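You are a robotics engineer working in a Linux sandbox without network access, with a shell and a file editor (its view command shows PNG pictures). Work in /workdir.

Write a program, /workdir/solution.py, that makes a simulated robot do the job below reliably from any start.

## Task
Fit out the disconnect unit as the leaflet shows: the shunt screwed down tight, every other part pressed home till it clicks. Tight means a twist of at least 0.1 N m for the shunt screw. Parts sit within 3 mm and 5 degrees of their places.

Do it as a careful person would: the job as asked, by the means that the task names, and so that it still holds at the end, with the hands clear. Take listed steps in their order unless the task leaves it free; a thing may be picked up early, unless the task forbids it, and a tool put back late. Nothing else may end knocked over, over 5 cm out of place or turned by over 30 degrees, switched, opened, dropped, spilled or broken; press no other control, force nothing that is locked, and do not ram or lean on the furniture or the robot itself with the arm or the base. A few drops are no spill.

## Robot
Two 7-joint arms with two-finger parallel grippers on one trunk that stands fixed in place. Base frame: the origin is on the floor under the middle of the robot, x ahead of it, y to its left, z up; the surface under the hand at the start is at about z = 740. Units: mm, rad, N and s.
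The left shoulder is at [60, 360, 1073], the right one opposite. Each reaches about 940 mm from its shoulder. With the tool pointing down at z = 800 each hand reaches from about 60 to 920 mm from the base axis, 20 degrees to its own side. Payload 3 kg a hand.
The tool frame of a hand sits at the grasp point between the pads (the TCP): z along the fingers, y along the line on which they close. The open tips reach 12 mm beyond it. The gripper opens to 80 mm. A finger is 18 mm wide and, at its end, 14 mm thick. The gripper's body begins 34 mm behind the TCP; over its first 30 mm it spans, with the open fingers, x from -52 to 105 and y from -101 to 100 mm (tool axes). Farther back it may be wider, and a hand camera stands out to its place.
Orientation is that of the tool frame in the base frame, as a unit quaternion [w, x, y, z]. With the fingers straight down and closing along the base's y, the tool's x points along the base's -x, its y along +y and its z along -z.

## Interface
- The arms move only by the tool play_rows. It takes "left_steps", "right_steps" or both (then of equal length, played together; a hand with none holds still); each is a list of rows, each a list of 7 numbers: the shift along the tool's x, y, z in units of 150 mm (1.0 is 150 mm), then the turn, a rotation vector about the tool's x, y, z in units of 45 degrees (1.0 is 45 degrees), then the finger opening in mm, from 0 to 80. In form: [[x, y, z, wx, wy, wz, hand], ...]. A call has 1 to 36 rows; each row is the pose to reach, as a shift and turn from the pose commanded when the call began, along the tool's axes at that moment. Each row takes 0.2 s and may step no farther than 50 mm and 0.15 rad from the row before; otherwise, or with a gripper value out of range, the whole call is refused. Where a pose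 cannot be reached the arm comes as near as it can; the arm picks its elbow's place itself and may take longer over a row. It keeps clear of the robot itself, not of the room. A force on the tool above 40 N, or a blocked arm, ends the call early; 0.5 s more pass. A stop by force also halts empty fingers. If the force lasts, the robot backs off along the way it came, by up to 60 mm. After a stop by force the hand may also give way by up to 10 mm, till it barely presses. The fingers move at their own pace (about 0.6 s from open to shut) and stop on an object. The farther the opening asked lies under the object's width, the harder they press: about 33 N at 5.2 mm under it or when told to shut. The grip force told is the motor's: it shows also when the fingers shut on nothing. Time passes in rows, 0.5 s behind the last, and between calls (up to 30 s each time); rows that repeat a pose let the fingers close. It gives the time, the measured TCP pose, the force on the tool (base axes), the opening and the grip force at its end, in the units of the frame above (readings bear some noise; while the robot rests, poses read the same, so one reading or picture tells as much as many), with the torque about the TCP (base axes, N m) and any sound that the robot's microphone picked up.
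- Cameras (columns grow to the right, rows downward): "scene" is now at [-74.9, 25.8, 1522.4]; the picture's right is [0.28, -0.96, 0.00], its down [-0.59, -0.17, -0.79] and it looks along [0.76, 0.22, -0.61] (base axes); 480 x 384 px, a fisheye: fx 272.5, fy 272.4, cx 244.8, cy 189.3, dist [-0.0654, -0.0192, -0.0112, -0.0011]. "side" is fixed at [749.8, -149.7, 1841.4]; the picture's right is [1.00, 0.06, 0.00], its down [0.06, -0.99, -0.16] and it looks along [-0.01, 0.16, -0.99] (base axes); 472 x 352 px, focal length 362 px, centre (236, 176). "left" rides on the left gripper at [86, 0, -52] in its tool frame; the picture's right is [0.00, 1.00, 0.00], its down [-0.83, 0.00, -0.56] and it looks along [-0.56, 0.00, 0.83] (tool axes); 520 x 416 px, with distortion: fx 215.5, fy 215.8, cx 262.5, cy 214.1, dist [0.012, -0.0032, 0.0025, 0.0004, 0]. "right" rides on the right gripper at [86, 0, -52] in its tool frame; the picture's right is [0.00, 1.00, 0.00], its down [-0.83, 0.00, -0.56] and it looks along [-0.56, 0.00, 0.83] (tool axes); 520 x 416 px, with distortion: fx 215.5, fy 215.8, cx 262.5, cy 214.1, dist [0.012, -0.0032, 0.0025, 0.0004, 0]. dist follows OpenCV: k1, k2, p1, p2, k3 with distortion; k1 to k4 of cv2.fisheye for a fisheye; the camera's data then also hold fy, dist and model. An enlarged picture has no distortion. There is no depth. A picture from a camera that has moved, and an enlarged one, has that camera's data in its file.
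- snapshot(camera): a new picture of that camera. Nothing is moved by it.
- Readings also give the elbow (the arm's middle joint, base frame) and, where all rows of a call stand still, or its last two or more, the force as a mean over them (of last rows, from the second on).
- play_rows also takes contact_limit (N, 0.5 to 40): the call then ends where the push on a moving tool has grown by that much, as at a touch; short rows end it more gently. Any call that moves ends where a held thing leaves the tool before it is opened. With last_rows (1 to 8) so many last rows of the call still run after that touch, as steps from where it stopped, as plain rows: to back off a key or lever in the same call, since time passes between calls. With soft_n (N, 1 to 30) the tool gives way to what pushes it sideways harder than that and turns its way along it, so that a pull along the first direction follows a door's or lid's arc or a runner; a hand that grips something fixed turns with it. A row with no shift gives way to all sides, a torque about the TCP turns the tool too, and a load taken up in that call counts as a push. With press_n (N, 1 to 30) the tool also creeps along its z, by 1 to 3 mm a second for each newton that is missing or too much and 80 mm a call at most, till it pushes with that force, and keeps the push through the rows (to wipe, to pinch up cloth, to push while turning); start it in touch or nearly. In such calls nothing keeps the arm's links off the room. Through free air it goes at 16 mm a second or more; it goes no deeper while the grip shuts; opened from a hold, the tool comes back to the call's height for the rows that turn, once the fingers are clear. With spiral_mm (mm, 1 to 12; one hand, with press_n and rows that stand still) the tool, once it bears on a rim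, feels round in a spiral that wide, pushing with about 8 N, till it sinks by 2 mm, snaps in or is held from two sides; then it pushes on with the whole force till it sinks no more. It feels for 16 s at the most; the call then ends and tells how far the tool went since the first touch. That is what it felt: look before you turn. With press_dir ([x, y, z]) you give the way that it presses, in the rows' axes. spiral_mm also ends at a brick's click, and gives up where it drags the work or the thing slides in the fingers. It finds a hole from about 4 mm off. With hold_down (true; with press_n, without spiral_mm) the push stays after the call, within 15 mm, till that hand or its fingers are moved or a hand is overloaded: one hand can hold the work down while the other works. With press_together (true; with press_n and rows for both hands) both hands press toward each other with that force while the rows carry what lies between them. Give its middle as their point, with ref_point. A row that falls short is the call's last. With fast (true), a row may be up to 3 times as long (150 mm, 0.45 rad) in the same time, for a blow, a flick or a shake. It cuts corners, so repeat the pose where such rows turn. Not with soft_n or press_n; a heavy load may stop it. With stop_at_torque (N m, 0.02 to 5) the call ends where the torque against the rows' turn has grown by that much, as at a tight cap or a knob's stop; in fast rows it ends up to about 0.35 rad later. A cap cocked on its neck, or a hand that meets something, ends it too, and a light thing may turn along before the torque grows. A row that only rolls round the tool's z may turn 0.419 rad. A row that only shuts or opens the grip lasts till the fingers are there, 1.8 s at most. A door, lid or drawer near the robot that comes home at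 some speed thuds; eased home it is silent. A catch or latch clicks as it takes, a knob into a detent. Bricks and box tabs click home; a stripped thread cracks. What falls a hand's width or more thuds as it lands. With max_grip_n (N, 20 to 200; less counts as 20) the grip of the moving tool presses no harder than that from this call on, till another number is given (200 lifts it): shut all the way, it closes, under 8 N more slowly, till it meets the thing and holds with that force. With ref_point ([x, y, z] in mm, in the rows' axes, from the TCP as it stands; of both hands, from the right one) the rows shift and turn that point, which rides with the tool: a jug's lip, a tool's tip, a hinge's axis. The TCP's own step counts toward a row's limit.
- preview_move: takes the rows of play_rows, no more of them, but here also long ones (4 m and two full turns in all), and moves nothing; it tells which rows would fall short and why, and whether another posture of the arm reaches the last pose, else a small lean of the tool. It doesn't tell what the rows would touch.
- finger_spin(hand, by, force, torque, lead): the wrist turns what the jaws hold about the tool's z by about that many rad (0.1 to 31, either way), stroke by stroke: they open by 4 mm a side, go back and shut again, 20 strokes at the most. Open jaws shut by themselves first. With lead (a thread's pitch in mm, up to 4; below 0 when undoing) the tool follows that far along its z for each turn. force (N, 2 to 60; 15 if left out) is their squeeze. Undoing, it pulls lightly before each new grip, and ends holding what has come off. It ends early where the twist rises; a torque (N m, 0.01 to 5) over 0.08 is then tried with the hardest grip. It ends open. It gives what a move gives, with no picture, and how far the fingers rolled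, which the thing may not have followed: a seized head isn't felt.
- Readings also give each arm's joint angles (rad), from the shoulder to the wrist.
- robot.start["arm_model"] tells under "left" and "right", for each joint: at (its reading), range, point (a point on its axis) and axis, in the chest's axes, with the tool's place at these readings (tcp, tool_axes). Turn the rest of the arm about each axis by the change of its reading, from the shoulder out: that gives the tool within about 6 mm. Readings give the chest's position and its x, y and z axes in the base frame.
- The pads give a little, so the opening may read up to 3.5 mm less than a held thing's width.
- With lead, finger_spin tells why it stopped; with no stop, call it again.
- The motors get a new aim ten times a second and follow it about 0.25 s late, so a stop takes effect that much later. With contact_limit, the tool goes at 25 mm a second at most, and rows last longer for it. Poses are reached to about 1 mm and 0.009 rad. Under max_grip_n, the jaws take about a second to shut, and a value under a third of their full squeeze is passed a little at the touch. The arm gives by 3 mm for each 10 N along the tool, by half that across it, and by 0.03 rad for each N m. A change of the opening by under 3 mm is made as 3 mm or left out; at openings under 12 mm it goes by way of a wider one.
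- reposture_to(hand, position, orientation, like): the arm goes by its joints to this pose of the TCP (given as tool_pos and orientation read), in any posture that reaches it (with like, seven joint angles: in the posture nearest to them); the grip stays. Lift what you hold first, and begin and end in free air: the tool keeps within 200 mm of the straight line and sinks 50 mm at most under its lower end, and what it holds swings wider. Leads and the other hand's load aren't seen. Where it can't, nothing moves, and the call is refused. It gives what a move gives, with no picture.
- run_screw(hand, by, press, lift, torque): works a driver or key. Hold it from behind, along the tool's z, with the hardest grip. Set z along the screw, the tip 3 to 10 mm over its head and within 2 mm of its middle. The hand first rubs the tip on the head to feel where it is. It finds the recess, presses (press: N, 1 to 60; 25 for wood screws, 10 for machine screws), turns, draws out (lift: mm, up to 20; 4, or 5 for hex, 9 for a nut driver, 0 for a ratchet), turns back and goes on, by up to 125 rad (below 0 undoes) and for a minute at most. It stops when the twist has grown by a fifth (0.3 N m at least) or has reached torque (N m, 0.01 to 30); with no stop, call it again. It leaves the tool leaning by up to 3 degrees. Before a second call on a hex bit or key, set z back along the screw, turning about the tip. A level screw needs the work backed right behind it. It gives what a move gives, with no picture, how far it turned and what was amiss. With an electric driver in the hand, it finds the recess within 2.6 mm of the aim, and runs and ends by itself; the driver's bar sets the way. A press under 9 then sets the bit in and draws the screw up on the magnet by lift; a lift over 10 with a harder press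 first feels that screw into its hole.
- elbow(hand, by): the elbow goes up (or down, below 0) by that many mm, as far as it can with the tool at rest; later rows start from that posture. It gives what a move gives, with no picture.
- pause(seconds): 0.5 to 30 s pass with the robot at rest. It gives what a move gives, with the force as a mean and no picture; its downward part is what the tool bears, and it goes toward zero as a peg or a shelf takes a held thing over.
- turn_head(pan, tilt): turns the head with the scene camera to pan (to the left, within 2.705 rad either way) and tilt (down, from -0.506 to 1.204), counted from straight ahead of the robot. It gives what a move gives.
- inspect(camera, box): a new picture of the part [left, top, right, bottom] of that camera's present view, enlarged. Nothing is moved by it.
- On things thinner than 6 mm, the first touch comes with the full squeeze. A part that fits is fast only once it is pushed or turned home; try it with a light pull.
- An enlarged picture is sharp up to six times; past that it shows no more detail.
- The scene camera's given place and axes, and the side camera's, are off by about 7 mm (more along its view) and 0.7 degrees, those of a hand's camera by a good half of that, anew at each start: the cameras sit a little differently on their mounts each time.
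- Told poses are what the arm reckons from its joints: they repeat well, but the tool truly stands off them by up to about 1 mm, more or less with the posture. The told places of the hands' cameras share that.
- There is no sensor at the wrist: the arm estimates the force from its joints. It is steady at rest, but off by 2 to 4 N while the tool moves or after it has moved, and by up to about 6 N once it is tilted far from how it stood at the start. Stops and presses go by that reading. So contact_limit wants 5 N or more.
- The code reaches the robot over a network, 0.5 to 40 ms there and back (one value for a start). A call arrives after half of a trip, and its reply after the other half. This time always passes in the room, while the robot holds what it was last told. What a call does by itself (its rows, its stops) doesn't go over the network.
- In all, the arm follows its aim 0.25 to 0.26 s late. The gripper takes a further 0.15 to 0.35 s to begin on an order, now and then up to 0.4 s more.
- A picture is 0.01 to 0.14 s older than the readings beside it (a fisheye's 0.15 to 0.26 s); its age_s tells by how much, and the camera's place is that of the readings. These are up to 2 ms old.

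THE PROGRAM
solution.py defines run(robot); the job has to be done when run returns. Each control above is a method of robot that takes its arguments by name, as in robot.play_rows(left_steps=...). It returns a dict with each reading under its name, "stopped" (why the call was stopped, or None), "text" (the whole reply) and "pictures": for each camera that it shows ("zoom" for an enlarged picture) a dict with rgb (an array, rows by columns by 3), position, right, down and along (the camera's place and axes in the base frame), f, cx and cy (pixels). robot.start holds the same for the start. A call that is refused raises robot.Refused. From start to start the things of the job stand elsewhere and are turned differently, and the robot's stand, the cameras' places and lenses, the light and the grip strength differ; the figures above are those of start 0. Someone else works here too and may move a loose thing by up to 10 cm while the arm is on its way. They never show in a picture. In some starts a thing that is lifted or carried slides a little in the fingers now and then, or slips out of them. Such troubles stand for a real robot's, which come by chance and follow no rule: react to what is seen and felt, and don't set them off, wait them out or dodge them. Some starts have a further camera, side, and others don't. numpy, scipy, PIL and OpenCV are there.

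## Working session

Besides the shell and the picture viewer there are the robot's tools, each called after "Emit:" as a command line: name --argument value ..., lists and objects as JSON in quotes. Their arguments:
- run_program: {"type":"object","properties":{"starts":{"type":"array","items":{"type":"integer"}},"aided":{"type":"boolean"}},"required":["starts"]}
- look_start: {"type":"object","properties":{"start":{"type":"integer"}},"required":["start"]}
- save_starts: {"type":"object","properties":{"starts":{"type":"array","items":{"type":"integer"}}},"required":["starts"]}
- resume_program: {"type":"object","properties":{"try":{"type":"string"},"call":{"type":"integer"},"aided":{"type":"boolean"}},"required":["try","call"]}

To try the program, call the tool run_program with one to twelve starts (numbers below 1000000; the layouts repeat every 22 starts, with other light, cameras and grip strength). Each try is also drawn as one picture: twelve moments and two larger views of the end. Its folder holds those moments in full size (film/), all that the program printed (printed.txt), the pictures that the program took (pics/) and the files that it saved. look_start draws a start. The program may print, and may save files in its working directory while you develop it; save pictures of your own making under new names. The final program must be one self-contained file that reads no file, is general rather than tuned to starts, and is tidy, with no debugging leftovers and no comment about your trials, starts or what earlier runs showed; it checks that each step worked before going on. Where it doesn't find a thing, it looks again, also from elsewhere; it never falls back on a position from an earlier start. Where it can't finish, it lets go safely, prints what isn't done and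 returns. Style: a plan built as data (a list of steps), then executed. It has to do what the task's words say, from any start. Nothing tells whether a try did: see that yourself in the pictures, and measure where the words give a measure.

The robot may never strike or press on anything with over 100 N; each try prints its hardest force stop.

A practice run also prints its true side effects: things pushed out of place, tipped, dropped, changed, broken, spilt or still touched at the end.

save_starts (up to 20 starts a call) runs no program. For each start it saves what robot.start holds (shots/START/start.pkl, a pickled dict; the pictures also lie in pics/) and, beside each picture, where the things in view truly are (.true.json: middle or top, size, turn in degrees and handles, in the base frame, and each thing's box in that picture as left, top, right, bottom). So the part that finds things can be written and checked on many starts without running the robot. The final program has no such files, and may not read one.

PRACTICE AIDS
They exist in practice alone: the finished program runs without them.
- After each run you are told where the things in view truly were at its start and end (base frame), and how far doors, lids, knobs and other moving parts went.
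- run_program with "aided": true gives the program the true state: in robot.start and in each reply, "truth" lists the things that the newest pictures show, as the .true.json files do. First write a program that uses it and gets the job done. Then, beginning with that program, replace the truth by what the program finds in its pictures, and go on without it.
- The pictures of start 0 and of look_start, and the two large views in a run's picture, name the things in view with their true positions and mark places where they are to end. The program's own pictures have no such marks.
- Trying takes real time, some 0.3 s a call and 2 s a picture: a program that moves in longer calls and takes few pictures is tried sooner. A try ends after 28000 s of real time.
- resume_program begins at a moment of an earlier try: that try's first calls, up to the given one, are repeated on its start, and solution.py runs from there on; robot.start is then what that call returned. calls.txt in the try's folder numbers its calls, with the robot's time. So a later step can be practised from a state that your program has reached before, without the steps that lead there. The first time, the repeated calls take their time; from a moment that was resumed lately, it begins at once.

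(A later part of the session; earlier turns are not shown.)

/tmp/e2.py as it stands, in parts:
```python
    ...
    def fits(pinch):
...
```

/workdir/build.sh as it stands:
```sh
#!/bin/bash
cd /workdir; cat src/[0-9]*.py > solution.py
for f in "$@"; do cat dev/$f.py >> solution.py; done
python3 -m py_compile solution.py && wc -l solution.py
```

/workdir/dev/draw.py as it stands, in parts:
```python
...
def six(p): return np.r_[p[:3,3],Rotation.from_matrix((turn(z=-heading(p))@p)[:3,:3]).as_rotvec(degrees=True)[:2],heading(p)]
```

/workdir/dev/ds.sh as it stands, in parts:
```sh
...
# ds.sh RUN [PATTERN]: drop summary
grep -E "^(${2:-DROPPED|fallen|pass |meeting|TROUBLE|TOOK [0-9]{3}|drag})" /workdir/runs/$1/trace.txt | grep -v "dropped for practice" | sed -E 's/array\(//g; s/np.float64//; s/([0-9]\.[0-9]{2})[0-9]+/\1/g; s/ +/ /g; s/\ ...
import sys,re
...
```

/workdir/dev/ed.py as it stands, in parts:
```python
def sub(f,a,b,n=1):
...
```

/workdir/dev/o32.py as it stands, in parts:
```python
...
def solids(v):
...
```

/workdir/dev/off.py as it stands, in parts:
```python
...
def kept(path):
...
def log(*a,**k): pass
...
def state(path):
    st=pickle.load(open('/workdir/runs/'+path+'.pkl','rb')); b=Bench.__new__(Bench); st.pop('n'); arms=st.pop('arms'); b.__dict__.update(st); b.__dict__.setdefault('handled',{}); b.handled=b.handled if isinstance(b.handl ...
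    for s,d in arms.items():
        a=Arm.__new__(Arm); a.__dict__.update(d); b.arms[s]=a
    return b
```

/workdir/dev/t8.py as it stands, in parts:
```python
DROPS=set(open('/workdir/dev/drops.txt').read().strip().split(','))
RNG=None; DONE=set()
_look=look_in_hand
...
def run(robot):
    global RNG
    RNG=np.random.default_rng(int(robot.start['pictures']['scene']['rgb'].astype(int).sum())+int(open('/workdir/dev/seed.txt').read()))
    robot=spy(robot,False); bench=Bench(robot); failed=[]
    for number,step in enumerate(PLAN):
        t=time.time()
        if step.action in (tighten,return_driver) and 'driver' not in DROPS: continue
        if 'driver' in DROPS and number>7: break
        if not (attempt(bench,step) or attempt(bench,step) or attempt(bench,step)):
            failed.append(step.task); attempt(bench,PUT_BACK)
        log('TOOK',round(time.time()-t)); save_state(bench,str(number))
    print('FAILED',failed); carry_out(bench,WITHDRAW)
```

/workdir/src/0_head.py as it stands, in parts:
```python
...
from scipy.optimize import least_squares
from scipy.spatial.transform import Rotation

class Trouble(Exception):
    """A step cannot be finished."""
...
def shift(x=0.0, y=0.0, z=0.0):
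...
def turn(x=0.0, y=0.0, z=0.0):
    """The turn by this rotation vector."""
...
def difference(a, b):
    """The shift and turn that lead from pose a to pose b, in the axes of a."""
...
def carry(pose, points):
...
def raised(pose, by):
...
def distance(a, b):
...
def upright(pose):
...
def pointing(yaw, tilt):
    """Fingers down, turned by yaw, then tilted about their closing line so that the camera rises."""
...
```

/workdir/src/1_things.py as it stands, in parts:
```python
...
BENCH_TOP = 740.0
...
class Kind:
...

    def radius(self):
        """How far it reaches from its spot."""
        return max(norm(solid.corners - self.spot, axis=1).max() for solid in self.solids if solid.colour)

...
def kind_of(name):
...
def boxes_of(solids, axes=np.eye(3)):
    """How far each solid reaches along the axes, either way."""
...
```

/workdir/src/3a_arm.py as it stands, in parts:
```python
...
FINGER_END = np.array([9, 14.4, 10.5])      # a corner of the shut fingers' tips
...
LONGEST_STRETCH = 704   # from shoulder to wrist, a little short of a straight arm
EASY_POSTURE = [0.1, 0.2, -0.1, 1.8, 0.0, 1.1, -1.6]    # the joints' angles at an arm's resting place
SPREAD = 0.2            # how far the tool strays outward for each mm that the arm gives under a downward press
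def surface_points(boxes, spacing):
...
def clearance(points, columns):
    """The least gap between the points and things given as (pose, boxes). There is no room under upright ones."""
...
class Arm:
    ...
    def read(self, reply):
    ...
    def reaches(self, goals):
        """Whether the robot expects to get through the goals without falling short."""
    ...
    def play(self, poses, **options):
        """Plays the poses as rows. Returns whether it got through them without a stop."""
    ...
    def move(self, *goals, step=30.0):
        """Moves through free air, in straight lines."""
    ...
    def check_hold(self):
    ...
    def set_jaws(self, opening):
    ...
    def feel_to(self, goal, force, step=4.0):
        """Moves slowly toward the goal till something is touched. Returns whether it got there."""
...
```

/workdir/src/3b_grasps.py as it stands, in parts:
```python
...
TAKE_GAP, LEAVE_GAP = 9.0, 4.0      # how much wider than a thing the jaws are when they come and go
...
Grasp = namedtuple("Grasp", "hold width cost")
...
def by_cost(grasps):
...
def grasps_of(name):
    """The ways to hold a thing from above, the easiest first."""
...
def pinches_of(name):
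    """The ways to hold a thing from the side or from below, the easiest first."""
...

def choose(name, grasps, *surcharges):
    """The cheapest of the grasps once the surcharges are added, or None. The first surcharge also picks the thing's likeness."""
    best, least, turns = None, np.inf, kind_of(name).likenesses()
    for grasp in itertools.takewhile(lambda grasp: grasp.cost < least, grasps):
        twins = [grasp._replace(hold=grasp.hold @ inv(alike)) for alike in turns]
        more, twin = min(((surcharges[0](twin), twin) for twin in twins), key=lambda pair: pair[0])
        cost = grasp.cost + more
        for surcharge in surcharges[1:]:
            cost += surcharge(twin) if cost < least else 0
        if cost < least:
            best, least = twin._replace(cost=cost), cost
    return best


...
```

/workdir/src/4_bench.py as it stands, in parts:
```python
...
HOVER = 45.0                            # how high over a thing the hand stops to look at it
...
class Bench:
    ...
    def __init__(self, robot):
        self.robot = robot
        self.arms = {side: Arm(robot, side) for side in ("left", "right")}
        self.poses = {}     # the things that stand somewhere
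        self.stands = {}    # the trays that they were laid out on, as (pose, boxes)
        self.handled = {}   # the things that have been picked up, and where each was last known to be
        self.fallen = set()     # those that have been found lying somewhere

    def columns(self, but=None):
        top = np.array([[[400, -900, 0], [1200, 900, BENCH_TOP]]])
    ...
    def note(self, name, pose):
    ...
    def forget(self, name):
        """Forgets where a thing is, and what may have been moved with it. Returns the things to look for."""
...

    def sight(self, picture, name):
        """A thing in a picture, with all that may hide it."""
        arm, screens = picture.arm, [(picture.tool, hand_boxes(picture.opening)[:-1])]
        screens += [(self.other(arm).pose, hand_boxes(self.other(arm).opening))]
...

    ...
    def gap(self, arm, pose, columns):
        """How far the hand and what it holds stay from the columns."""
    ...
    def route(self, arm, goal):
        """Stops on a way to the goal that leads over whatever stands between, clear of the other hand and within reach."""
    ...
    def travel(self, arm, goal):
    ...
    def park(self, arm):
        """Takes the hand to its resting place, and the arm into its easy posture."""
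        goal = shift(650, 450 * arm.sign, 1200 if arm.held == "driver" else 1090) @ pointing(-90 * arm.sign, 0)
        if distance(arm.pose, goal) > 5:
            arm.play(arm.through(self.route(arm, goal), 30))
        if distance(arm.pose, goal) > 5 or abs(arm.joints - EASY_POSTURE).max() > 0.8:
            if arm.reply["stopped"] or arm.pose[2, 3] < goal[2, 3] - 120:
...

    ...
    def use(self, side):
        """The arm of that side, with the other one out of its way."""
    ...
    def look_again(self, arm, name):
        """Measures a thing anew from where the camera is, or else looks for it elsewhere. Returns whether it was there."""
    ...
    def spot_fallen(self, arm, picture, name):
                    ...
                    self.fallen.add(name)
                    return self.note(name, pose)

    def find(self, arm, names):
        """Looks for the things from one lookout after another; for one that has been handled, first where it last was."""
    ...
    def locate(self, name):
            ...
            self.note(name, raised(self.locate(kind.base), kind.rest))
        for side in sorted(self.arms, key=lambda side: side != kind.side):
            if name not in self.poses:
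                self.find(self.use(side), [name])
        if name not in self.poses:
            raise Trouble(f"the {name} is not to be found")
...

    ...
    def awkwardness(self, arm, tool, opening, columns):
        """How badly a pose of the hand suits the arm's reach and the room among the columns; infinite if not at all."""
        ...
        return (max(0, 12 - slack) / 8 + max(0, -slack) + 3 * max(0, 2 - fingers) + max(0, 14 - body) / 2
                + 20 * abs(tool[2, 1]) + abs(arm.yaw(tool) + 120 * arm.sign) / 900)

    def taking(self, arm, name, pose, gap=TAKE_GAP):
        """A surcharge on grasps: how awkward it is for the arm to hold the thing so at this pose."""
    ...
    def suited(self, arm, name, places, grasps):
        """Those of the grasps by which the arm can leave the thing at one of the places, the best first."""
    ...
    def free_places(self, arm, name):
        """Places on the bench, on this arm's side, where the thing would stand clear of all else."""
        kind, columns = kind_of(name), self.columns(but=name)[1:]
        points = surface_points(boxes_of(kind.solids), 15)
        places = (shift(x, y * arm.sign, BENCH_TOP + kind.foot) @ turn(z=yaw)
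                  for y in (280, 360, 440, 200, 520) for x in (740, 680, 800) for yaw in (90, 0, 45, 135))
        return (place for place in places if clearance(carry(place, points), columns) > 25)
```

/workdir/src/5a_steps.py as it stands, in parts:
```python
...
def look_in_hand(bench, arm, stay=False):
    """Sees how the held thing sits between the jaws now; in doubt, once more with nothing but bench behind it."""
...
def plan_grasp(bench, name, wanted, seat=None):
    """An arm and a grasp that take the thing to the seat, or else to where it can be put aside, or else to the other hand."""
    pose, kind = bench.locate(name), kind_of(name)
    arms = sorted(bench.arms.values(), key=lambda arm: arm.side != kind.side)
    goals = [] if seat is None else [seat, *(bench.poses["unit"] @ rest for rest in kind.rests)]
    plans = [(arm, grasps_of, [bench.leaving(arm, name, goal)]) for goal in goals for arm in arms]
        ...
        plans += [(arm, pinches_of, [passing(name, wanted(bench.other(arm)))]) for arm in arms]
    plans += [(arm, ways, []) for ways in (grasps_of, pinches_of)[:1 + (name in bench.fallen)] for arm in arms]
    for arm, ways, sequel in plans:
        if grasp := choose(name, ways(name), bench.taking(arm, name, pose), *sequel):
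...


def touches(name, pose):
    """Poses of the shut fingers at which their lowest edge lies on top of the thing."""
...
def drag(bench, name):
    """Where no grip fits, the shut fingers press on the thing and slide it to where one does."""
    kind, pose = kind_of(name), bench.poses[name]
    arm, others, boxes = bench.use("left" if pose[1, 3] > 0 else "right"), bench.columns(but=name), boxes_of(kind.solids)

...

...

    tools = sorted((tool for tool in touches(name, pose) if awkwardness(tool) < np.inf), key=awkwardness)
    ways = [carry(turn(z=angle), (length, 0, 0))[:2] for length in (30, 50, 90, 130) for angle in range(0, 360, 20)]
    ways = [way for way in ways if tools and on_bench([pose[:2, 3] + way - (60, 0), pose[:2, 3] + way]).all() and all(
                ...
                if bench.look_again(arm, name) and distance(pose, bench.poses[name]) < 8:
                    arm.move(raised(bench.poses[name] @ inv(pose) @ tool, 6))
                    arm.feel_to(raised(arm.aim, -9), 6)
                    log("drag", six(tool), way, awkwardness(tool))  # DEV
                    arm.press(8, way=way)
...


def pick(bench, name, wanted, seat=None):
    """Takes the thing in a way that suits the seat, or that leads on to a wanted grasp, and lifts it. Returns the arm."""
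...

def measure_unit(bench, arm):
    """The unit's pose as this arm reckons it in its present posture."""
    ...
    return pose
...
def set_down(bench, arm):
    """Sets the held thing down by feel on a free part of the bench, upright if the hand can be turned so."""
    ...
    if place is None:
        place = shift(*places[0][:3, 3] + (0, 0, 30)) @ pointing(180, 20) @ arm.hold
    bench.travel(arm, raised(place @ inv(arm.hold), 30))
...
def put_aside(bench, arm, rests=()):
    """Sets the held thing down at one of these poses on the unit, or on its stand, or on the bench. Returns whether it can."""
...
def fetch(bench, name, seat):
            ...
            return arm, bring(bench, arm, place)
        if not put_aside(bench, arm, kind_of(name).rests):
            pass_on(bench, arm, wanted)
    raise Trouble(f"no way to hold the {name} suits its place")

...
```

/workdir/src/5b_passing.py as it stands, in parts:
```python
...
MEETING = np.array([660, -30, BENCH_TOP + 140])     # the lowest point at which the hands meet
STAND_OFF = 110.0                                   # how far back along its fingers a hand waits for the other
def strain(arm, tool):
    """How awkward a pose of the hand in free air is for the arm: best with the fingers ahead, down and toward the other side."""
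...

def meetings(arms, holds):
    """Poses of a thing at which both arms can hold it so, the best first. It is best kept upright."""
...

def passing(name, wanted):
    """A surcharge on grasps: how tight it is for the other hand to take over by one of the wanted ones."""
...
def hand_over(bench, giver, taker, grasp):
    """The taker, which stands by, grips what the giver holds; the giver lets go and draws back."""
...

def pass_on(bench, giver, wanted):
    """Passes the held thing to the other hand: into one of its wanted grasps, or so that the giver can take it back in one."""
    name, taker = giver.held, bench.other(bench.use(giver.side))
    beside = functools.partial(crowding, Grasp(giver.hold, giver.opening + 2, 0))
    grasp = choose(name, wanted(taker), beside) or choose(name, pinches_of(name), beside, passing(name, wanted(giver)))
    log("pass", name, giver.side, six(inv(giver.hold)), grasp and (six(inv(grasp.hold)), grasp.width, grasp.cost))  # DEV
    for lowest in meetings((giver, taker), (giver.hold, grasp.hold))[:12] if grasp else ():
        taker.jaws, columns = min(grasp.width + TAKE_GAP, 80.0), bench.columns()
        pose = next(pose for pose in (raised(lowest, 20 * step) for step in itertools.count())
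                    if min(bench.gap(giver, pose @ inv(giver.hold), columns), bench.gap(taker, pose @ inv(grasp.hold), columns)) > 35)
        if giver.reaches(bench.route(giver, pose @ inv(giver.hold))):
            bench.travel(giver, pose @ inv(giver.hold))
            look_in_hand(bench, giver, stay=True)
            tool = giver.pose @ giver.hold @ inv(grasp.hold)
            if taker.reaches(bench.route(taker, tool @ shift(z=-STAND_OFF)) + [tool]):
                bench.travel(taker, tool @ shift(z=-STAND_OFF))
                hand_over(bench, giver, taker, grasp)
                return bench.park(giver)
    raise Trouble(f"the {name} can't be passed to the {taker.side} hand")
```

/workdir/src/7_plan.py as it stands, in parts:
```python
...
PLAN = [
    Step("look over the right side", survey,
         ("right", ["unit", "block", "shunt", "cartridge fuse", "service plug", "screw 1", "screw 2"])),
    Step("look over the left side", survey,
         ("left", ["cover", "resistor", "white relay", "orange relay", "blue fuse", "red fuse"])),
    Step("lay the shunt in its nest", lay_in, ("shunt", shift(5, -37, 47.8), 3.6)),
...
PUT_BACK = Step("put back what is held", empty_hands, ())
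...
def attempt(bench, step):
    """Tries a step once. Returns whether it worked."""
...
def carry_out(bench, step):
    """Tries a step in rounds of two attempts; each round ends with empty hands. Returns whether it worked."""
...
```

View /workdir/view/m.png

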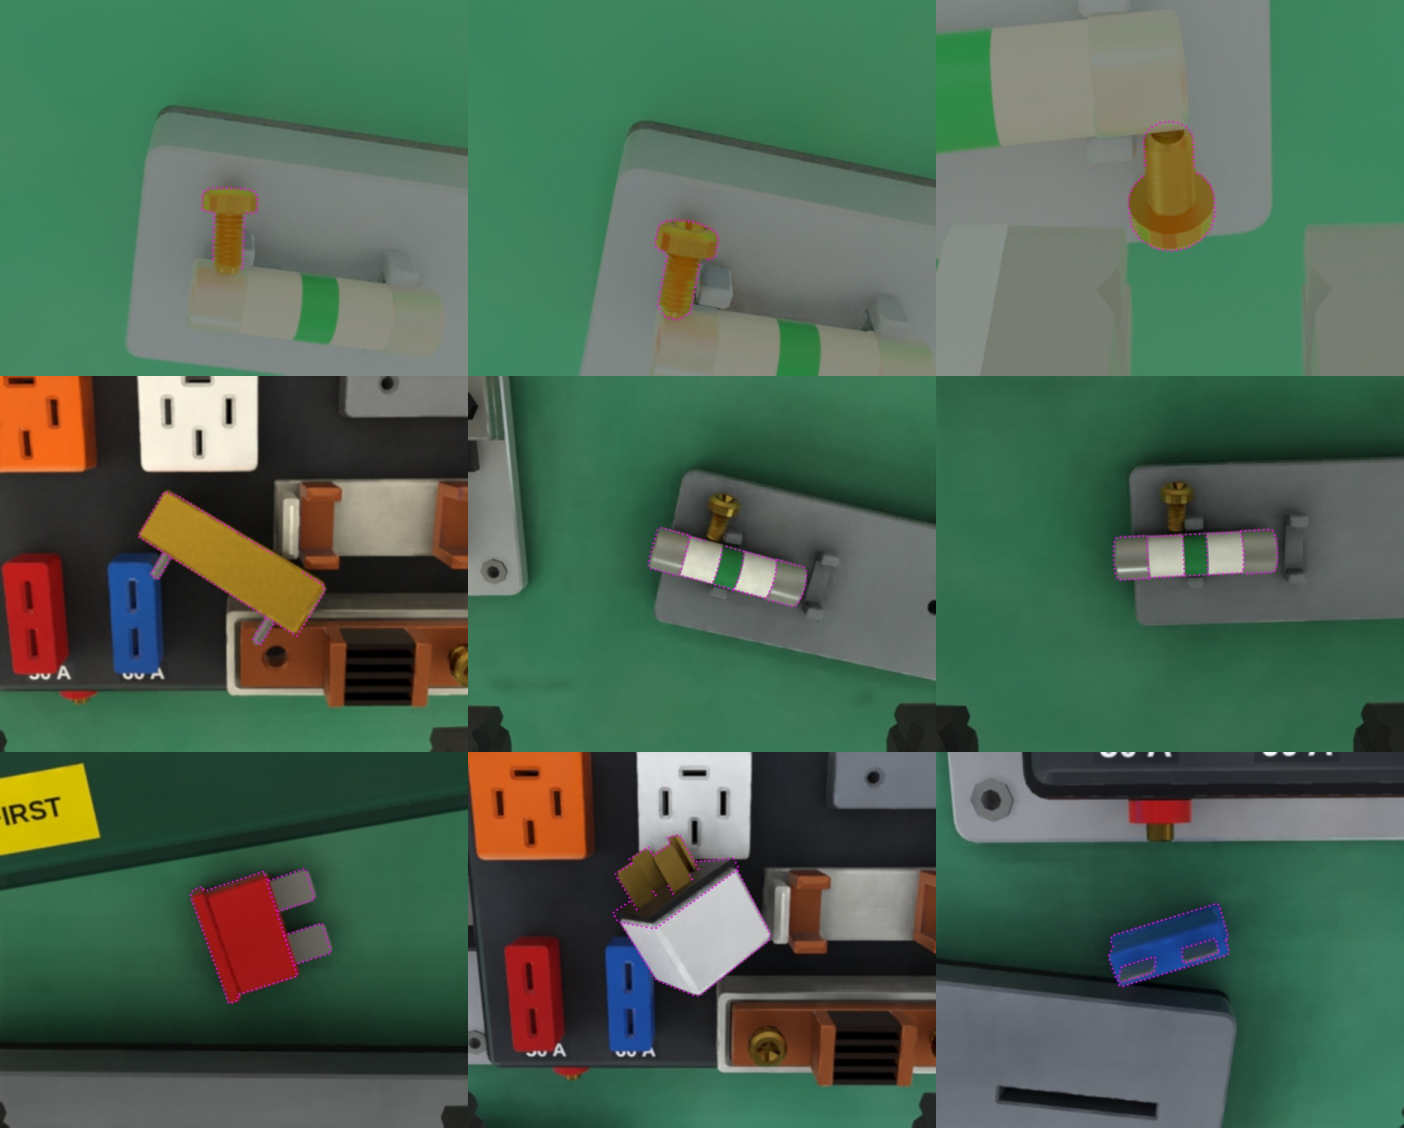

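```bash
cd /workdir && for s in 203 204 205 208; do echo "# $s"; sed -n '1,/^== lay the shunt/p' runs/037_start$s/trace.txt | grep -E "^(joints|UNWIND|unwound|==)" | sed -E 's/ +/ /g' | cut -c1-70; done | head -60; cat runs/037_start*/trace.txt | grep "^joints" | python3 -c "
import sys,re,numpy as np
J=np.array([[float(x) for x in re.findall(r'-?\d+\.\d*',l)] for l in sys.stdin]); print(len(J),(J[:,1]<0).mean(),(abs(J[:,[0,2]]).max(1)>1.5).sum(),(abs(J[:,[0,2]]).max(1)>1.2).sum())"
```

```text
# 203
== look over the right side
joints right [ 0.03 0.07 0.11 2.35 -0.94 0.11 -2.1 ]
joints right [ 0.25 0.73 0.19 1.68 -0.93 0.38 -1.97]
joints right [ 0.08 0.92 0.36 1.29 -0.04 0.9 -1.25]
joints right [ 0.57 0.79 -0.16 1.49 0.02 0.69 0.45]
== look over the left side
joints left [ 0.16 0.07 -0.03 2.35 -0.91 0.1 -2.13]
joints left [ 1.38 -0.81 -1.51 2.51 -2.86 0.61 -1.04]
UNWIND left [ 1.82 -0.45 -1.79 1.82 -0.46 1.25 -1.41] [ 651. 450.5 109
unwound left [-0.01 0.13 -0.15 1.85 0.02 1.16 -1.74] [ 649.8 450.1 109
joints left [ 2.74 -0.88 -2.05 1.63 -1.44 0.87 -1.93]
UNWIND left [ 1.78 -0.52 -1.72 1.82 -0.54 1.28 -1.36] [ 650.1 449.8 10
unwound left [ 0.07 0.14 -0.23 1.85 0.03 1.16 -1.75] [ 650. 450.2 1089
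joints left [ 0.08 0.27 -0.12 2.07 -0.73 0.36 -2.01]
joints left [ 0.48 0.84 0.11 1.45 -0.76 0.5 -2. ]
joints left [ 0.32 1.05 0.22 0.99 0.07 1. -1.18]
joints left [ 0.73 0.96 -0.25 1.19 0.12 0.84 0.53]
== lay the shunt in its nest
# 204
== look over the right side
joints right [ 0.04 0.07 0.09 2.35 -0.94 0.1 -2.11]
joints right [ 0.26 0.73 0.18 1.68 -0.92 0.37 -1.98]
joints right [ 0.08 0.92 0.35 1.28 -0.03 0.9 -1.26]
joints right [ 0.56 0.79 -0.16 1.48 0.04 0.68 0.43]
== look over the left side
joints left [ 0.04 0.06 0.1 2.35 -0.92 0.11 -2.12]
joints left [ 0.38 0.86 0.23 1.45 -0.9 0.54 -1.93]
joints left [ 0.25 1.07 0.35 0.99 -0.08 1. -1.12]
joints left [ 0.64 0.96 -0.13 1.16 -0.01 0.85 0.59]
== lay the shunt in its nest
# 205
== look over the right side
joints right [ 0.09 0.07 0.04 2.35 -0.91 0.1 -2.13]
joints right [ 0.29 0.71 0.14 1.71 -0.9 0.36 -1.98]
joints right [ 0.1 0.89 0.32 1.32 0.01 0.88 -1.28]
joints right [ 0.62 0.77 -0.22 1.53 0.09 0.67 0.41]
== look over the left side
joints left [ 0.23 0.06 -0.1 2.35 -0.9 0.1 -2.13]
joints left [ 0.5 0.84 0.08 1.46 -0.73 0.48 -2.01]
joints left [ 0.32 1.04 0.21 1.02 0.06 0.98 -1.19]
joints left [ 0.75 0.96 -0.28 1.2 0.15 0.83 0.51]
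== lay the shunt in its nest
# 208
== look over the right side
joints right [ 0.03 0.07 0.1 2.35 -0.95 0.11 -2.1 ]
joints right [ 0.26 0.72 0.18 1.69 -0.94 0.38 -1.95]
joints right [ 0.08 0.91 0.35 1.3 -0.04 0.89 -1.25]
joints right [ 0.57 0.78 -0.16 1.5 0.03 0.68 0.44]
== look over the left side
joints left [ 0.02 0.06 0.12 2.35 -0.93 0.11 -2.12]
joints left [ 0.37 0.86 0.25 1.44 -0.91 0.56 -1.93]
joints left [ 0.24 1.08 0.36 0.99 -0.09 1. -1.12]
joints left [ 0.64 0.94 -0.12 1.19 -0.03 0.83 0.59]
== lay the shunt in its nest
609 0.003284072249589491 4 7
```

```bash
cd /workdir && python3 - <<'E'
import sys; sys.path.insert(0,'dev')
from ed import sub
sub('0_head.py','from scipy.spatial.transform import Rotation','from scipy.spatial import ConvexHull\nfrom scipy.spatial.transform import Rotation')
sub('3a_arm.py','EASY_POSTURE = [0.1, 0.2, -0.1, 1.8, 0.0, 1.1, -1.6] ','EASY_POSTURE = [-0.1, 0.4, 0.0, 1.6, 0.0, 1.1, -1.7] ')
sub('4_bench.py','shift(650, 450 * arm.sign, 1200 if arm.held == "driver" else 1090)','shift(720, 470 * arm.sign, 1220 if arm.held == "driver" else 1070)')
sub('4_bench.py','EASY_POSTURE).max() > 0.8','EASY_POSTURE).max() > 1')
sub('1_things.py','''    def radius(self):''','''    def levelled(self, pose):
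        """The same pose; a cylinder, which shows no roll, is taken to have its z up."""
        return pose @ turn(x=np.degrees(np.arctan2(-pose[2, 1], pose[2, 2]))) if self.solids[0].round else pose

    def radius(self):''')
sub('4_bench.py','return self.note(name, pose)\n\n    def find','return self.note(name, kind.levelled(pose))\n\n    def find')
sub('4_bench.py','''        """Places on the bench, on this arm's side, where the thing would stand clear of all else."""
        kind, columns = kind_of(name), self.columns(but=name)[1:]
        points = surface_points(boxes_of(kind.solids), 15)
        places = (shift(x, y * arm.sign, BENCH_TOP + kind.foot) @ turn(z=yaw)
                  for y in (280, 360, 440, 200, 520) for x in (740, 680, 800) for yaw in (90, 0, 45, 135))
        return (place for place in places if clearance(carry(place, points), columns) > 25)
''','''        """Places on this arm's side of the bench that are clear of all else; first those with room for a hand all round."""
        kind, columns = kind_of(name), self.columns(but=name)[1:]
        points, hand = surface_points(boxes_of(kind.solids), 15), surface_points([[(-95, -95, 35), (95, 95, 35)]], 15)
        spots = [shift(x, y * arm.sign, BENCH_TOP) for y in (280, 360, 440, 200, 500, 560) for x in (740, 680, 800, 630)]
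        spots.sort(key=lambda spot: clearance(carry(spot, hand), columns) < 5)
        places = (raised(spot, kind.foot) @ turn(z=yaw) for spot in spots for yaw in (90, 0, 45, 135))
        return (place for place in places if clearance(carry(place, points), columns) > 25)
''')
sub('3b_grasps.py','''def choose(name''','''def skin(name):
    """Points all over a thing."""
    points = []
    for solid in kind_of(name).solids:
        if np.ptp(solid.corners, axis=0).all():
            boxed, faces = surface_points(boxes_of([solid]), kind_of(name).radius() / 14), ConvexHull(solid.corners).equations
            points += [solid.corners, boxed[(boxed @ faces[:, :3].T + faces[:, 3]).max(1) < 0.2]]
    return np.vstack(points)


def rough_pinches(name, pose):
    """The ways to pinch a thing from above as it lies, across whatever part of it comes between the pads."""
    points = carry(pose, skin(name))
    middle = points.mean(0)
    for yaw, tilt, aside in itertools.product(range(0, 360, 15), (0, 15, -15, 35), (0, 5, -5, 10, -10, 18, -18)):
        axes = shift(*middle) @ pointing(yaw, tilt) @ shift(x=aside)
        strip = carry(inv(axes), points)
        strip = strip[abs(strip[:, 0]) < FINGER_END[0]]
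        for depth in (5, 7, 9.5, 12, 16) if len(strip) else ():
            tips = strip[:, 2].min() + depth
            reached, gripped = strip[strip[:, 2] < tips], strip[strip[:, 2] < tips - 2]
            low, high = reached[:, 1].min(), reached[:, 1].max()
            one, other = gripped[gripped[:, 1] < low + 0.6, ::2], gripped[gripped[:, 1] > high - 0.6, ::2]
            if 4 < high - low < 68 and len(one) and len(other):
                skew = norm(np.max([one.min(0) - other.max(0), other.min(0) - one.max(0), (0, 0)], axis=0)) / (high - low)
                tool = axes @ shift(0, (low + high) / 2, tips - FINGER_END[2])
                if skew < 0.45:
                    yield Grasp(inv(tool) @ pose, high - low, abs(aside) / 5 + abs(tilt) / 20 + 20 / depth + 10 * skew)


def choose(name''')
s=open('src/5a_steps.py').read()
a=s.index('def pick(bench'); b=s.index('def measure_unit')
s=s[:a]+'''def lift(bench, arm, name, grasp):
    """Takes the thing by this grasp and lifts it, unless it has moved or something is in the way. Returns whether it did."""
    bench.use(arm.side)
    pose, arm.jaws = bench.poses[name], min(grasp.width + TAKE_GAP, 80.0)
    bench.travel(arm, raised(pose @ inv(grasp.hold), HOVER))
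    if not bench.look_again(arm, name):
        return False
    seen = bench.poses[name]
    log("seen", name, difference(pose, seen), "tool", six(seen @ inv(grasp.hold)), grasp.width)  # DEV
    if distance(pose, seen) > 6 or norm(difference(pose, seen)[3:]) > 5:
        return False
    tool = seen @ inv(grasp.hold)
    arm.move(raised(tool, 25))
    if not arm.feel_to(tool, 10):
        if distance(arm.pose, tool) > 2:
            arm.move(raised(arm.aim, HOVER))
            bench.forget(name)
            return False
        arm.play([raised(arm.aim, 1)])
    bench.handled[name] = bench.poses.pop(name)
    arm.held, arm.hold = name, inv(arm.pose) @ bench.handled[name]
    arm.set_jaws(0)
    arm.move(raised(tool, kind_of(name).sunk + 3), step=6)
    arm.move(raised(arm.aim, 30))
    arm.check_hold()
    return True


def bring_out(bench, name):
    """Where no proper grip fits, the thing is pinched anyhow and set down in the open, or else dragged there."""
    pose = bench.poses[name]
    pinches = list(rough_pinches(name, pose)) if name in bench.fallen else []
    for arm in sorted(bench.arms.values(), key=lambda arm: -arm.sign * pose[1, 3]):
        there = bench.taking(arm, name, pose)
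        for grasp in by_cost(grasp._replace(cost=grasp.cost + there(grasp)) for grasp in pinches)[:1]:
            log("rough", name, arm.side, six(pose @ inv(grasp.hold)), round(grasp.width, 1), round(grasp.cost, 1))  # DEV
            if lift(bench, arm, name, grasp):
                set_down(bench, arm)
                bench.forget(name)
            return
    drag(bench, name)


def pick(bench, name, wanted, seat=None):
    """Takes the thing in a way that suits the seat, or that leads on to a wanted grasp, and lifts it. Returns the arm."""
    for _ in range(6):
        arm, grasp = plan_grasp(bench, name, wanted, seat)
        if not grasp:
            bring_out(bench, name)
        elif lift(bench, arm, name, grasp):
            return arm
    raise Trouble(f"the {name} could not be picked up")


'''+s[b:]
open('src/5a_steps.py','w').write(s)
sub('5a_steps.py','''    plans += [(arm, ways, []) for ways in (grasps_of, pinches_of)[:1 + (name in bench.fallen)] for arm in arms]
''','''    if upright(pose):
        plans += [(arm, grasps_of, []) for arm in arms]
''')
sub('5a_steps.py','''    """Where no grip fits, the shut fingers press on the thing and slide it to where one does."""''','''    """The shut fingers press on a thing that lies on the bare bench and slide it to where a grip fits."""''')
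sub('5a_steps.py','''    tools = sorted((tool for tool in touches(name, pose) if awkwardness(tool) < np.inf), key=awkwardness)
''','''    bare = carry(pose, skin(name))[:, 2].min() < BENCH_TOP + 4
    tools = sorted((tool for tool in touches(name, pose) if bare and awkwardness(tool) < np.inf), key=awkwardness)
''')
sub('5a_steps.py','''                    arm.move(raised(bench.poses[name] @ inv(pose) @ tool, 6))
                    arm.feel_to(raised(arm.aim, -9), 6)
''','''                    arm.move(raised(bench.poses[name] @ inv(pose) @ tool, 20))
                    arm.feel_to(raised(arm.aim, -23), 6)
''')
sub('5a_steps.py','''        if not put_aside(bench, arm, kind_of(name).rests):
            pass_on(bench, arm, wanted)
''','''        if not put_aside(bench, arm, kind_of(name).rests) and not pass_on(bench, arm, wanted):
            set_down(bench, arm)
''')
sub('6_driver.py','''        pass_on(bench, arm, wanted)
''','''        if not pass_on(bench, arm, wanted):
            break
''')
s=open('src/5b_passing.py').read()
a=s.index('def meetings'); b=s.index('def passing')
s=s[:a]+'''def meetings(name, arms, holds):
    """Pairs of a cost and a pose of a thing at which both arms can hold it so, the best first. A big thing is best upright."""
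    tools, step, toll = [inv(hold) for hold in holds], *((20, 1) if kind_of(name).bulky else (30, 0.3))
    leans = [(0, turn())] + [(abs(steps) * toll, turn(*tool[:3, 1] * step * steps))
                             for tool in tools for steps in range(-4, 5) if steps]
    rated = []
    for (cost, lean), yaw in itertools.product(leans, range(0, 360, 15)):
        pose = shift(*MEETING) @ turn(z=yaw) @ lean @ shift(*-(tools[0] + tools[1])[:3, 3] / 2)
        rated.append((cost + sum(strain(arm, pose @ tool) for arm, tool in zip(arms, tools)), pose))
    return sorted((pair for pair in rated if pair[0] < np.inf), key=lambda pair: pair[0])


'''+s[b:]
a=s.index('def pass_on')
s=s[:a]+'''def pass_on(bench, giver, wanted):
    """Passes the held thing to the other hand, into a wanted grasp or on the way to one. Returns whether it can."""
    name, taker = giver.held, bench.other(bench.use(giver.side))
    beside = functools.partial(crowding, Grasp(giver.hold, giver.opening + 2, 0))

    def places(grasp):
        return meetings(name, (giver, taker), (giver.hold, grasp.hold))

    def strained(grasp):
        return min((cost for cost, _ in places(grasp)), default=np.inf)

    def room(pose):
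        ways = itertools.product(((giver, giver.hold), (taker, grasp.hold)), (0, STAND_OFF))
        return min(bench.gap(arm, pose @ inv(hold) @ shift(z=-back), bench.columns()) for (arm, hold), back in ways)

    grasp = (choose(name, wanted(taker), beside, strained)
             or choose(name, pinches_of(name), beside, passing(name, wanted(giver)), strained))
    log("pass", name, giver.side, six(inv(giver.hold)), grasp and (six(inv(grasp.hold)), grasp.width, grasp.cost))  # DEV
    for _, lowest in places(grasp)[:12] if grasp else ():
        taker.jaws = min(grasp.width + TAKE_GAP, 80.0)
        pose = next(pose for pose in (raised(lowest, 20 * step) for step in itertools.count()) if room(pose) > 35)
        if giver.reaches(bench.route(giver, pose @ inv(giver.hold))):
            bench.travel(giver, pose @ inv(giver.hold))
            look_in_hand(bench, giver, stay=True)
            tool = giver.pose @ giver.hold @ inv(grasp.hold)
            if taker.reaches(bench.route(taker, tool @ shift(z=-STAND_OFF)) + [tool]):
                bench.travel(taker, tool @ shift(z=-STAND_OFF))
                hand_over(bench, giver, taker, grasp)
                bench.park(giver)
                return True
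    return False
'''
open('src/5b_passing.py','w').write(s)
E
cat > dev/o41.py <<'E'
exec(open('/workdir/dev/off.py').read())
SEATS={s.arguments[0]:s.arguments[1] for s in PLAN if s.action in (lay_in,press_home)}
def trial(run,st,name,k):
    b=state(run+'/state_'+st); p,d=kept(run+'/'+k); pose=b.poses[name]=kind_of(name).levelled(d['pose']); b.fallen.add(name)
    for a in b.arms.values(): a.held=None
    seat=b.poses['unit']@SEATS[name]; t=time.time()
    wanted=functools.cache(lambda arm: b.suited(arm,name,[seat],grasps_of(name)[::3]))
    arm,g=plan_grasp(b,name,wanted,seat)
    print(run,name,k,end=' ')
    if g: print(arm.side,'tool',six(pose@inv(g.hold)).round(),'grip',six(inv(g.hold)).round(),g.width,round(g.cost,1),round(time.time()-t),'s')
    else: print('none',round(time.time()-t),'s')
    t=time.time(); P=list(rough_pinches(name,pose))
    for a in b.arms.values():
        there=b.taking(a,name,pose); G=by_cost(x._replace(cost=x.cost+there(x)) for x in P)
        print('    rough',a.side,len(P),len(G),*[(six(pose@inv(x.hold)).round(),round(x.width,1),round(x.cost,1)) for x in G[:1]],round(time.time()-t),'s',next(b.free_places(a,name))[:2,3])
if __name__=='__main__':
  for c in (('037_start203','t2','screw 2','k018'),('037_start203','t5','resistor','k039'),('037_start203','t8','cartridge fuse','k054'),('037_start204','t7','blue fuse','k137'),('037_start205','t10','red fuse','k160'),('037_start208','t9','white relay','k170'),('037_start208','t13','blue fuse','k188'),('037_start208','t2','screw 2','k022')): trial(*c)
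E
python3 dev/o41.py 2>&1 | sed -E 's/np.float64//g; s/array//g; s/ +/ /g'
```

```text
037_start203 screw 2 k018 none 17 s
 rough left 1707 0 0 s [740. 560.]
 rough right 1707 182 (([ 712., -277., 774., 0., -180., 180.]), (10.7), (2.7)) 8 s [ 800. -360.]
037_start203 resistor k039 none 9 s
 rough left 1177 39 (([ 766., -18., 800., -0., -165., 165.]), (52.4), (8.6)) 4 s [740. 560.]
 rough right 1177 34 (([765., -9., 803., 0., 180., 60.]), (14.3), (6.3)) 8 s [ 800. -440.]
037_start203 cartridge fuse k054 none 11 s
 rough left 1386 0 0 s [740. 560.]
 rough right 1386 396 (([ 715., -274., 783., 0., -145., -105.]), (13.5), (3.7)) 6 s [ 740. -560.]
037_start204 blue fuse k137 none 14 s
 rough left 2300 35 (([ 681., 78., 755., 0., -165., 165.]), (29.2), (8.3)) 15 s [630. 280.]
 rough right 2300 35 (([ 681., 78., 755., 0., -165., 165.]), (29.2), (8.3)) 26 s [ 740. -560.]
037_start205 red fuse k160 none 9 s
 rough left 2361 17 (([758., 242., 756., 0., 165., 15.]), (29.7), (9.3)) 11 s [630. 280.]
 rough right 2361 0 11 s [ 680. -440.]
037_start208 white relay k170 none 19 s
 rough left 716 132 (([771., -1., 811., -0., 165., -90.]), (38.7), (3.0)) 1 s [740. 560.]
 rough right 716 238 (([766., -9., 820., -0., 180., 120.]), (25.0), (4.1)) 4 s [ 740. -500.]
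037_start208 blue fuse k188 none 10 s
 rough left 1005 150 (([ 676., 36., 766., 0., -165., 180.]), (27.8), (3.1)) 6 s [740. 560.]
 rough right 1005 149 (([ 676., 36., 766., 0., -165., 180.]), (27.8), (3.1)) 11 s [ 740. -500.]
037_start208 screw 2 k022 none 35 s
 rough left 1508 43 (([ 677., -73., 757., -0., -145., -165.]), (10.5), (5.9)) 7 s [740. 560.]
 rough right 1508 43 (([ 677., -73., 757., -0., -145., -165.]), (10.5), (5.9)) 15 s [ 740. -500.]
```

```bash
cd /workdir && python3 - <<'E'
import sys; sys.path.insert(0,'dev')
from ed import sub
sub('5a_steps.py','''            arm.move(raised(arm.aim, HOVER))
            bench.forget(name)
            return False
''','''            bench.balked.append(tool)
            arm.move(raised(arm.aim, HOVER))
            return False
''')
sub('5a_steps.py','''    arm.set_jaws(0)
    arm.move(raised(tool, kind_of(name).sunk + 3), step=6)
    arm.move(raised(arm.aim, 30))
    arm.check_hold()
''','''    bench.balked.append(tool)
    arm.set_jaws(0)
    arm.move(raised(tool, kind_of(name).sunk + 3), step=6)
    arm.move(raised(arm.aim, 30))
    arm.check_hold()
    bench.balked.pop()
''')
sub('5a_steps.py','''    if not arm.feel_to(tool, 10):
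        if distance(arm.pose, tool) > 2:
            bench.balked.append(tool)
''','''    bench.balked.append(tool)
    if not arm.feel_to(tool, 10):
        if distance(arm.pose, tool) > 2:
''')
sub('5a_steps.py','''    bench.balked.append(tool)
    arm.set_jaws(0)
''','''    arm.set_jaws(0)
''')
sub('4_bench.py','''        self.fallen = set()     # those that have been found lying somewhere
''','''        self.fallen = set()     # those that have been found lying somewhere
        self.balked = []    # the poses of a hand at which a grip did not come off
''')
sub('4_bench.py','''                + 20 * abs(tool[2, 1]) + abs(arm.yaw(tool) + 120 * arm.sign) / 900)''','''                + 20 * abs(tool[2, 1]) + abs(arm.yaw(tool) + 120 * arm.sign) / 900
                + sum(4 for other in self.balked if norm(difference(tool, other)) < 20))''')
sub('5a_steps.py','shift(*places[0][:3, 3] + (0, 0, 30)) @ pointing(180, 20) @ arm.hold','shift(*places[0][:3, 3] + (0, 0, 30)) @ pointing(-120 * arm.sign, 0) @ arm.hold')
sub('4_bench.py','''        for side in sorted(self.arms, key=lambda side: side != kind.side):
            if name not in self.poses:
                self.find(self.use(side), [name])
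''','''        for arm in self.by_nearness(self.handled[name]) if name in self.handled else self.by_side(kind.side):
            if name not in self.poses:
                self.find(self.use(arm.side), [name])
''')
sub('4_bench.py','''    def sight(self, picture, name):''','''    def by_side(self, side):
        """The arms, the one of that side first."""
        return self.arms[side], self.other(self.arms[side])

    def by_nearness(self, pose):
        return self.by_side("left" if pose[1, 3] > 0 else "right")

    def sight(self, picture, name):''')
sub('5a_steps.py','''    arms = sorted(bench.arms.values(), key=lambda arm: arm.side != kind.side)
''','''    arms = bench.by_side(kind.side)
''')
sub('5a_steps.py','for arm in sorted(bench.arms.values(), key=lambda arm: -arm.sign * pose[1, 3]):','for arm in bench.by_nearness(pose):')
sub('5a_steps.py','bench.use("left" if pose[1, 3] > 0 else "right")','bench.use(bench.by_nearness(pose)[0].side)')
E
sed -i "s/b.__dict__.setdefault('fallen',set());/b.__dict__.setdefault('fallen',set()); b.__dict__.setdefault('balked',[]);/" dev/off.py dev/h.py
python3 - <<'E'
s=open('/workdir/dev/t8.py').read()
s=s.replace('''        if not (attempt(bench,step) or attempt(bench,step) or attempt(bench,step)):
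            failed.append(step.task); attempt(bench,PUT_BACK)''','''        if not carry_out(bench,step): failed.append(step.task)''').replace("RNG=None;","ROUNDS=2; RNG=None;")
open('/workdir/dev/t8.py','w').write(s)
E
cat > dev/o42.py <<'E'
exec(open('/workdir/dev/off.py').read())
SEATS={s.arguments[0]:s.arguments[1] for s in PLAN if s.action in (lay_in,press_home)}
def tp(run,st):
    b=state(run+'/state_'+st); giver=next(a for a in b.arms.values() if a.held); name=giver.held; taker=b.other(giver); t=time.time()
    seat=b.poses['unit']@SEATS[name]
    wanted=functools.cache(lambda arm: b.suited(arm,name,[seat],grasps_of(name)[::3]))
    beside=functools.partial(crowding,Grasp(giver.hold,giver.opening+2,0))
    places=lambda g: meetings(name,(giver,taker),(giver.hold,g.hold)); strained=lambda g:min((c for c,_ in places(g)),default=np.inf)
    g=choose(name,wanted(taker),beside,strained) or choose(name,pinches_of(name),beside,passing(name,wanted(giver)),strained)
    print(name,six(inv(giver.hold)).round(),g and (six(inv(g.hold)).round(),round(g.cost,1)),round(time.time()-t))
    for c,M in places(g)[:3] if g else (): print('    ',round(c,1),six(M@inv(giver.hold)).round()[3:],six(M@inv(g.hold)).round()[3:])
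for c in (('037_start205','t15'),('037_start204','t8'),('037_start204','t11'),('037_start208','t4'),('037_start208','t17'),('037_start203','t7')): tp(*c)
E
python3 dev/o42.py 2>&1 | sed -E 's/np.float64//g; s/array//g; s/ +/ /g'; grep -E "^pass driver" runs/034_start202/trace.txt | cut -c1-200
```

```text
service plug [ -0. -11. -24. 0. -51. -90.] (([ 0., 1., 27., -0., -147., 90.]), (8.5)) 1
 2.9 [-0. 69. 90.] [ 0. 93. -90.]
 2.9 [ 0. 69. 90.] [ -0. 93. -90.]
 3.0 [ -0. 69. 105.] [ 0. 93. -75.]
blue fuse [-12. -0. 6. -0. 110. 0.] None 4
red fuse [-8. -0. -2. -0. 88. -0.] None 3
resistor [ -1. -5. 14. -0. -100. -90.] None 3
red fuse [ -8. 0. -1. 0. -91. 180.] None 3
resistor [ -0. -14. 2. -1. -76. -91.] None 2
pass driver right [   0.09   -1.28  204.81    0.08 -156.03  -89.92] (array([  1.97,  -0.  , 129.65,   0.  ,  80.  , 180.  ]), 42, np.float64(4.800878912603894))
pass driver left [  2.54   0.   129.04   0.07  79.8  179.99] (array([  0.,   0., 200.,   0., 180., -90.]), 42, np.float64(1.4595098577704313))
pass driver right [  -0.02    0.17  199.97   -0.   -179.72  -90.58] (array([ -1.97,   0.  , 129.65,   0.  ,  80.  ,  -0.  ]), 42, np.float64(7.920886947504043))
pass driver left [ -2.45  -0.   129.04  -0.03  80.12   0.01] (array([ -0.  ,  -0.81, 204.83,  -0.  , 156.  ,  90.  ]), 42, np.float64(4.383094587570268))
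```

```bash
cd /workdir && for s in 203 204 205 208; do grep "^TOOK" runs/037_start$s/trace.txt | awk '{s+=$2; printf "%d ", $2} END {print " = " s}'; done; ./build.sh draw h snap t8
```

```text
43 77 159 29 1033 293 314 380 214 147 152 180 228  = 3249
53 33 244 30 612 190 421 1518 344 500 523 181 159  = 4808
45 31 603 29 565 145 457 364 997 304 1308 108 103  = 5059
46 31 205 26 1415 153 1406 715 202 256 120 125 140  = 4840
1913 solution.py
```

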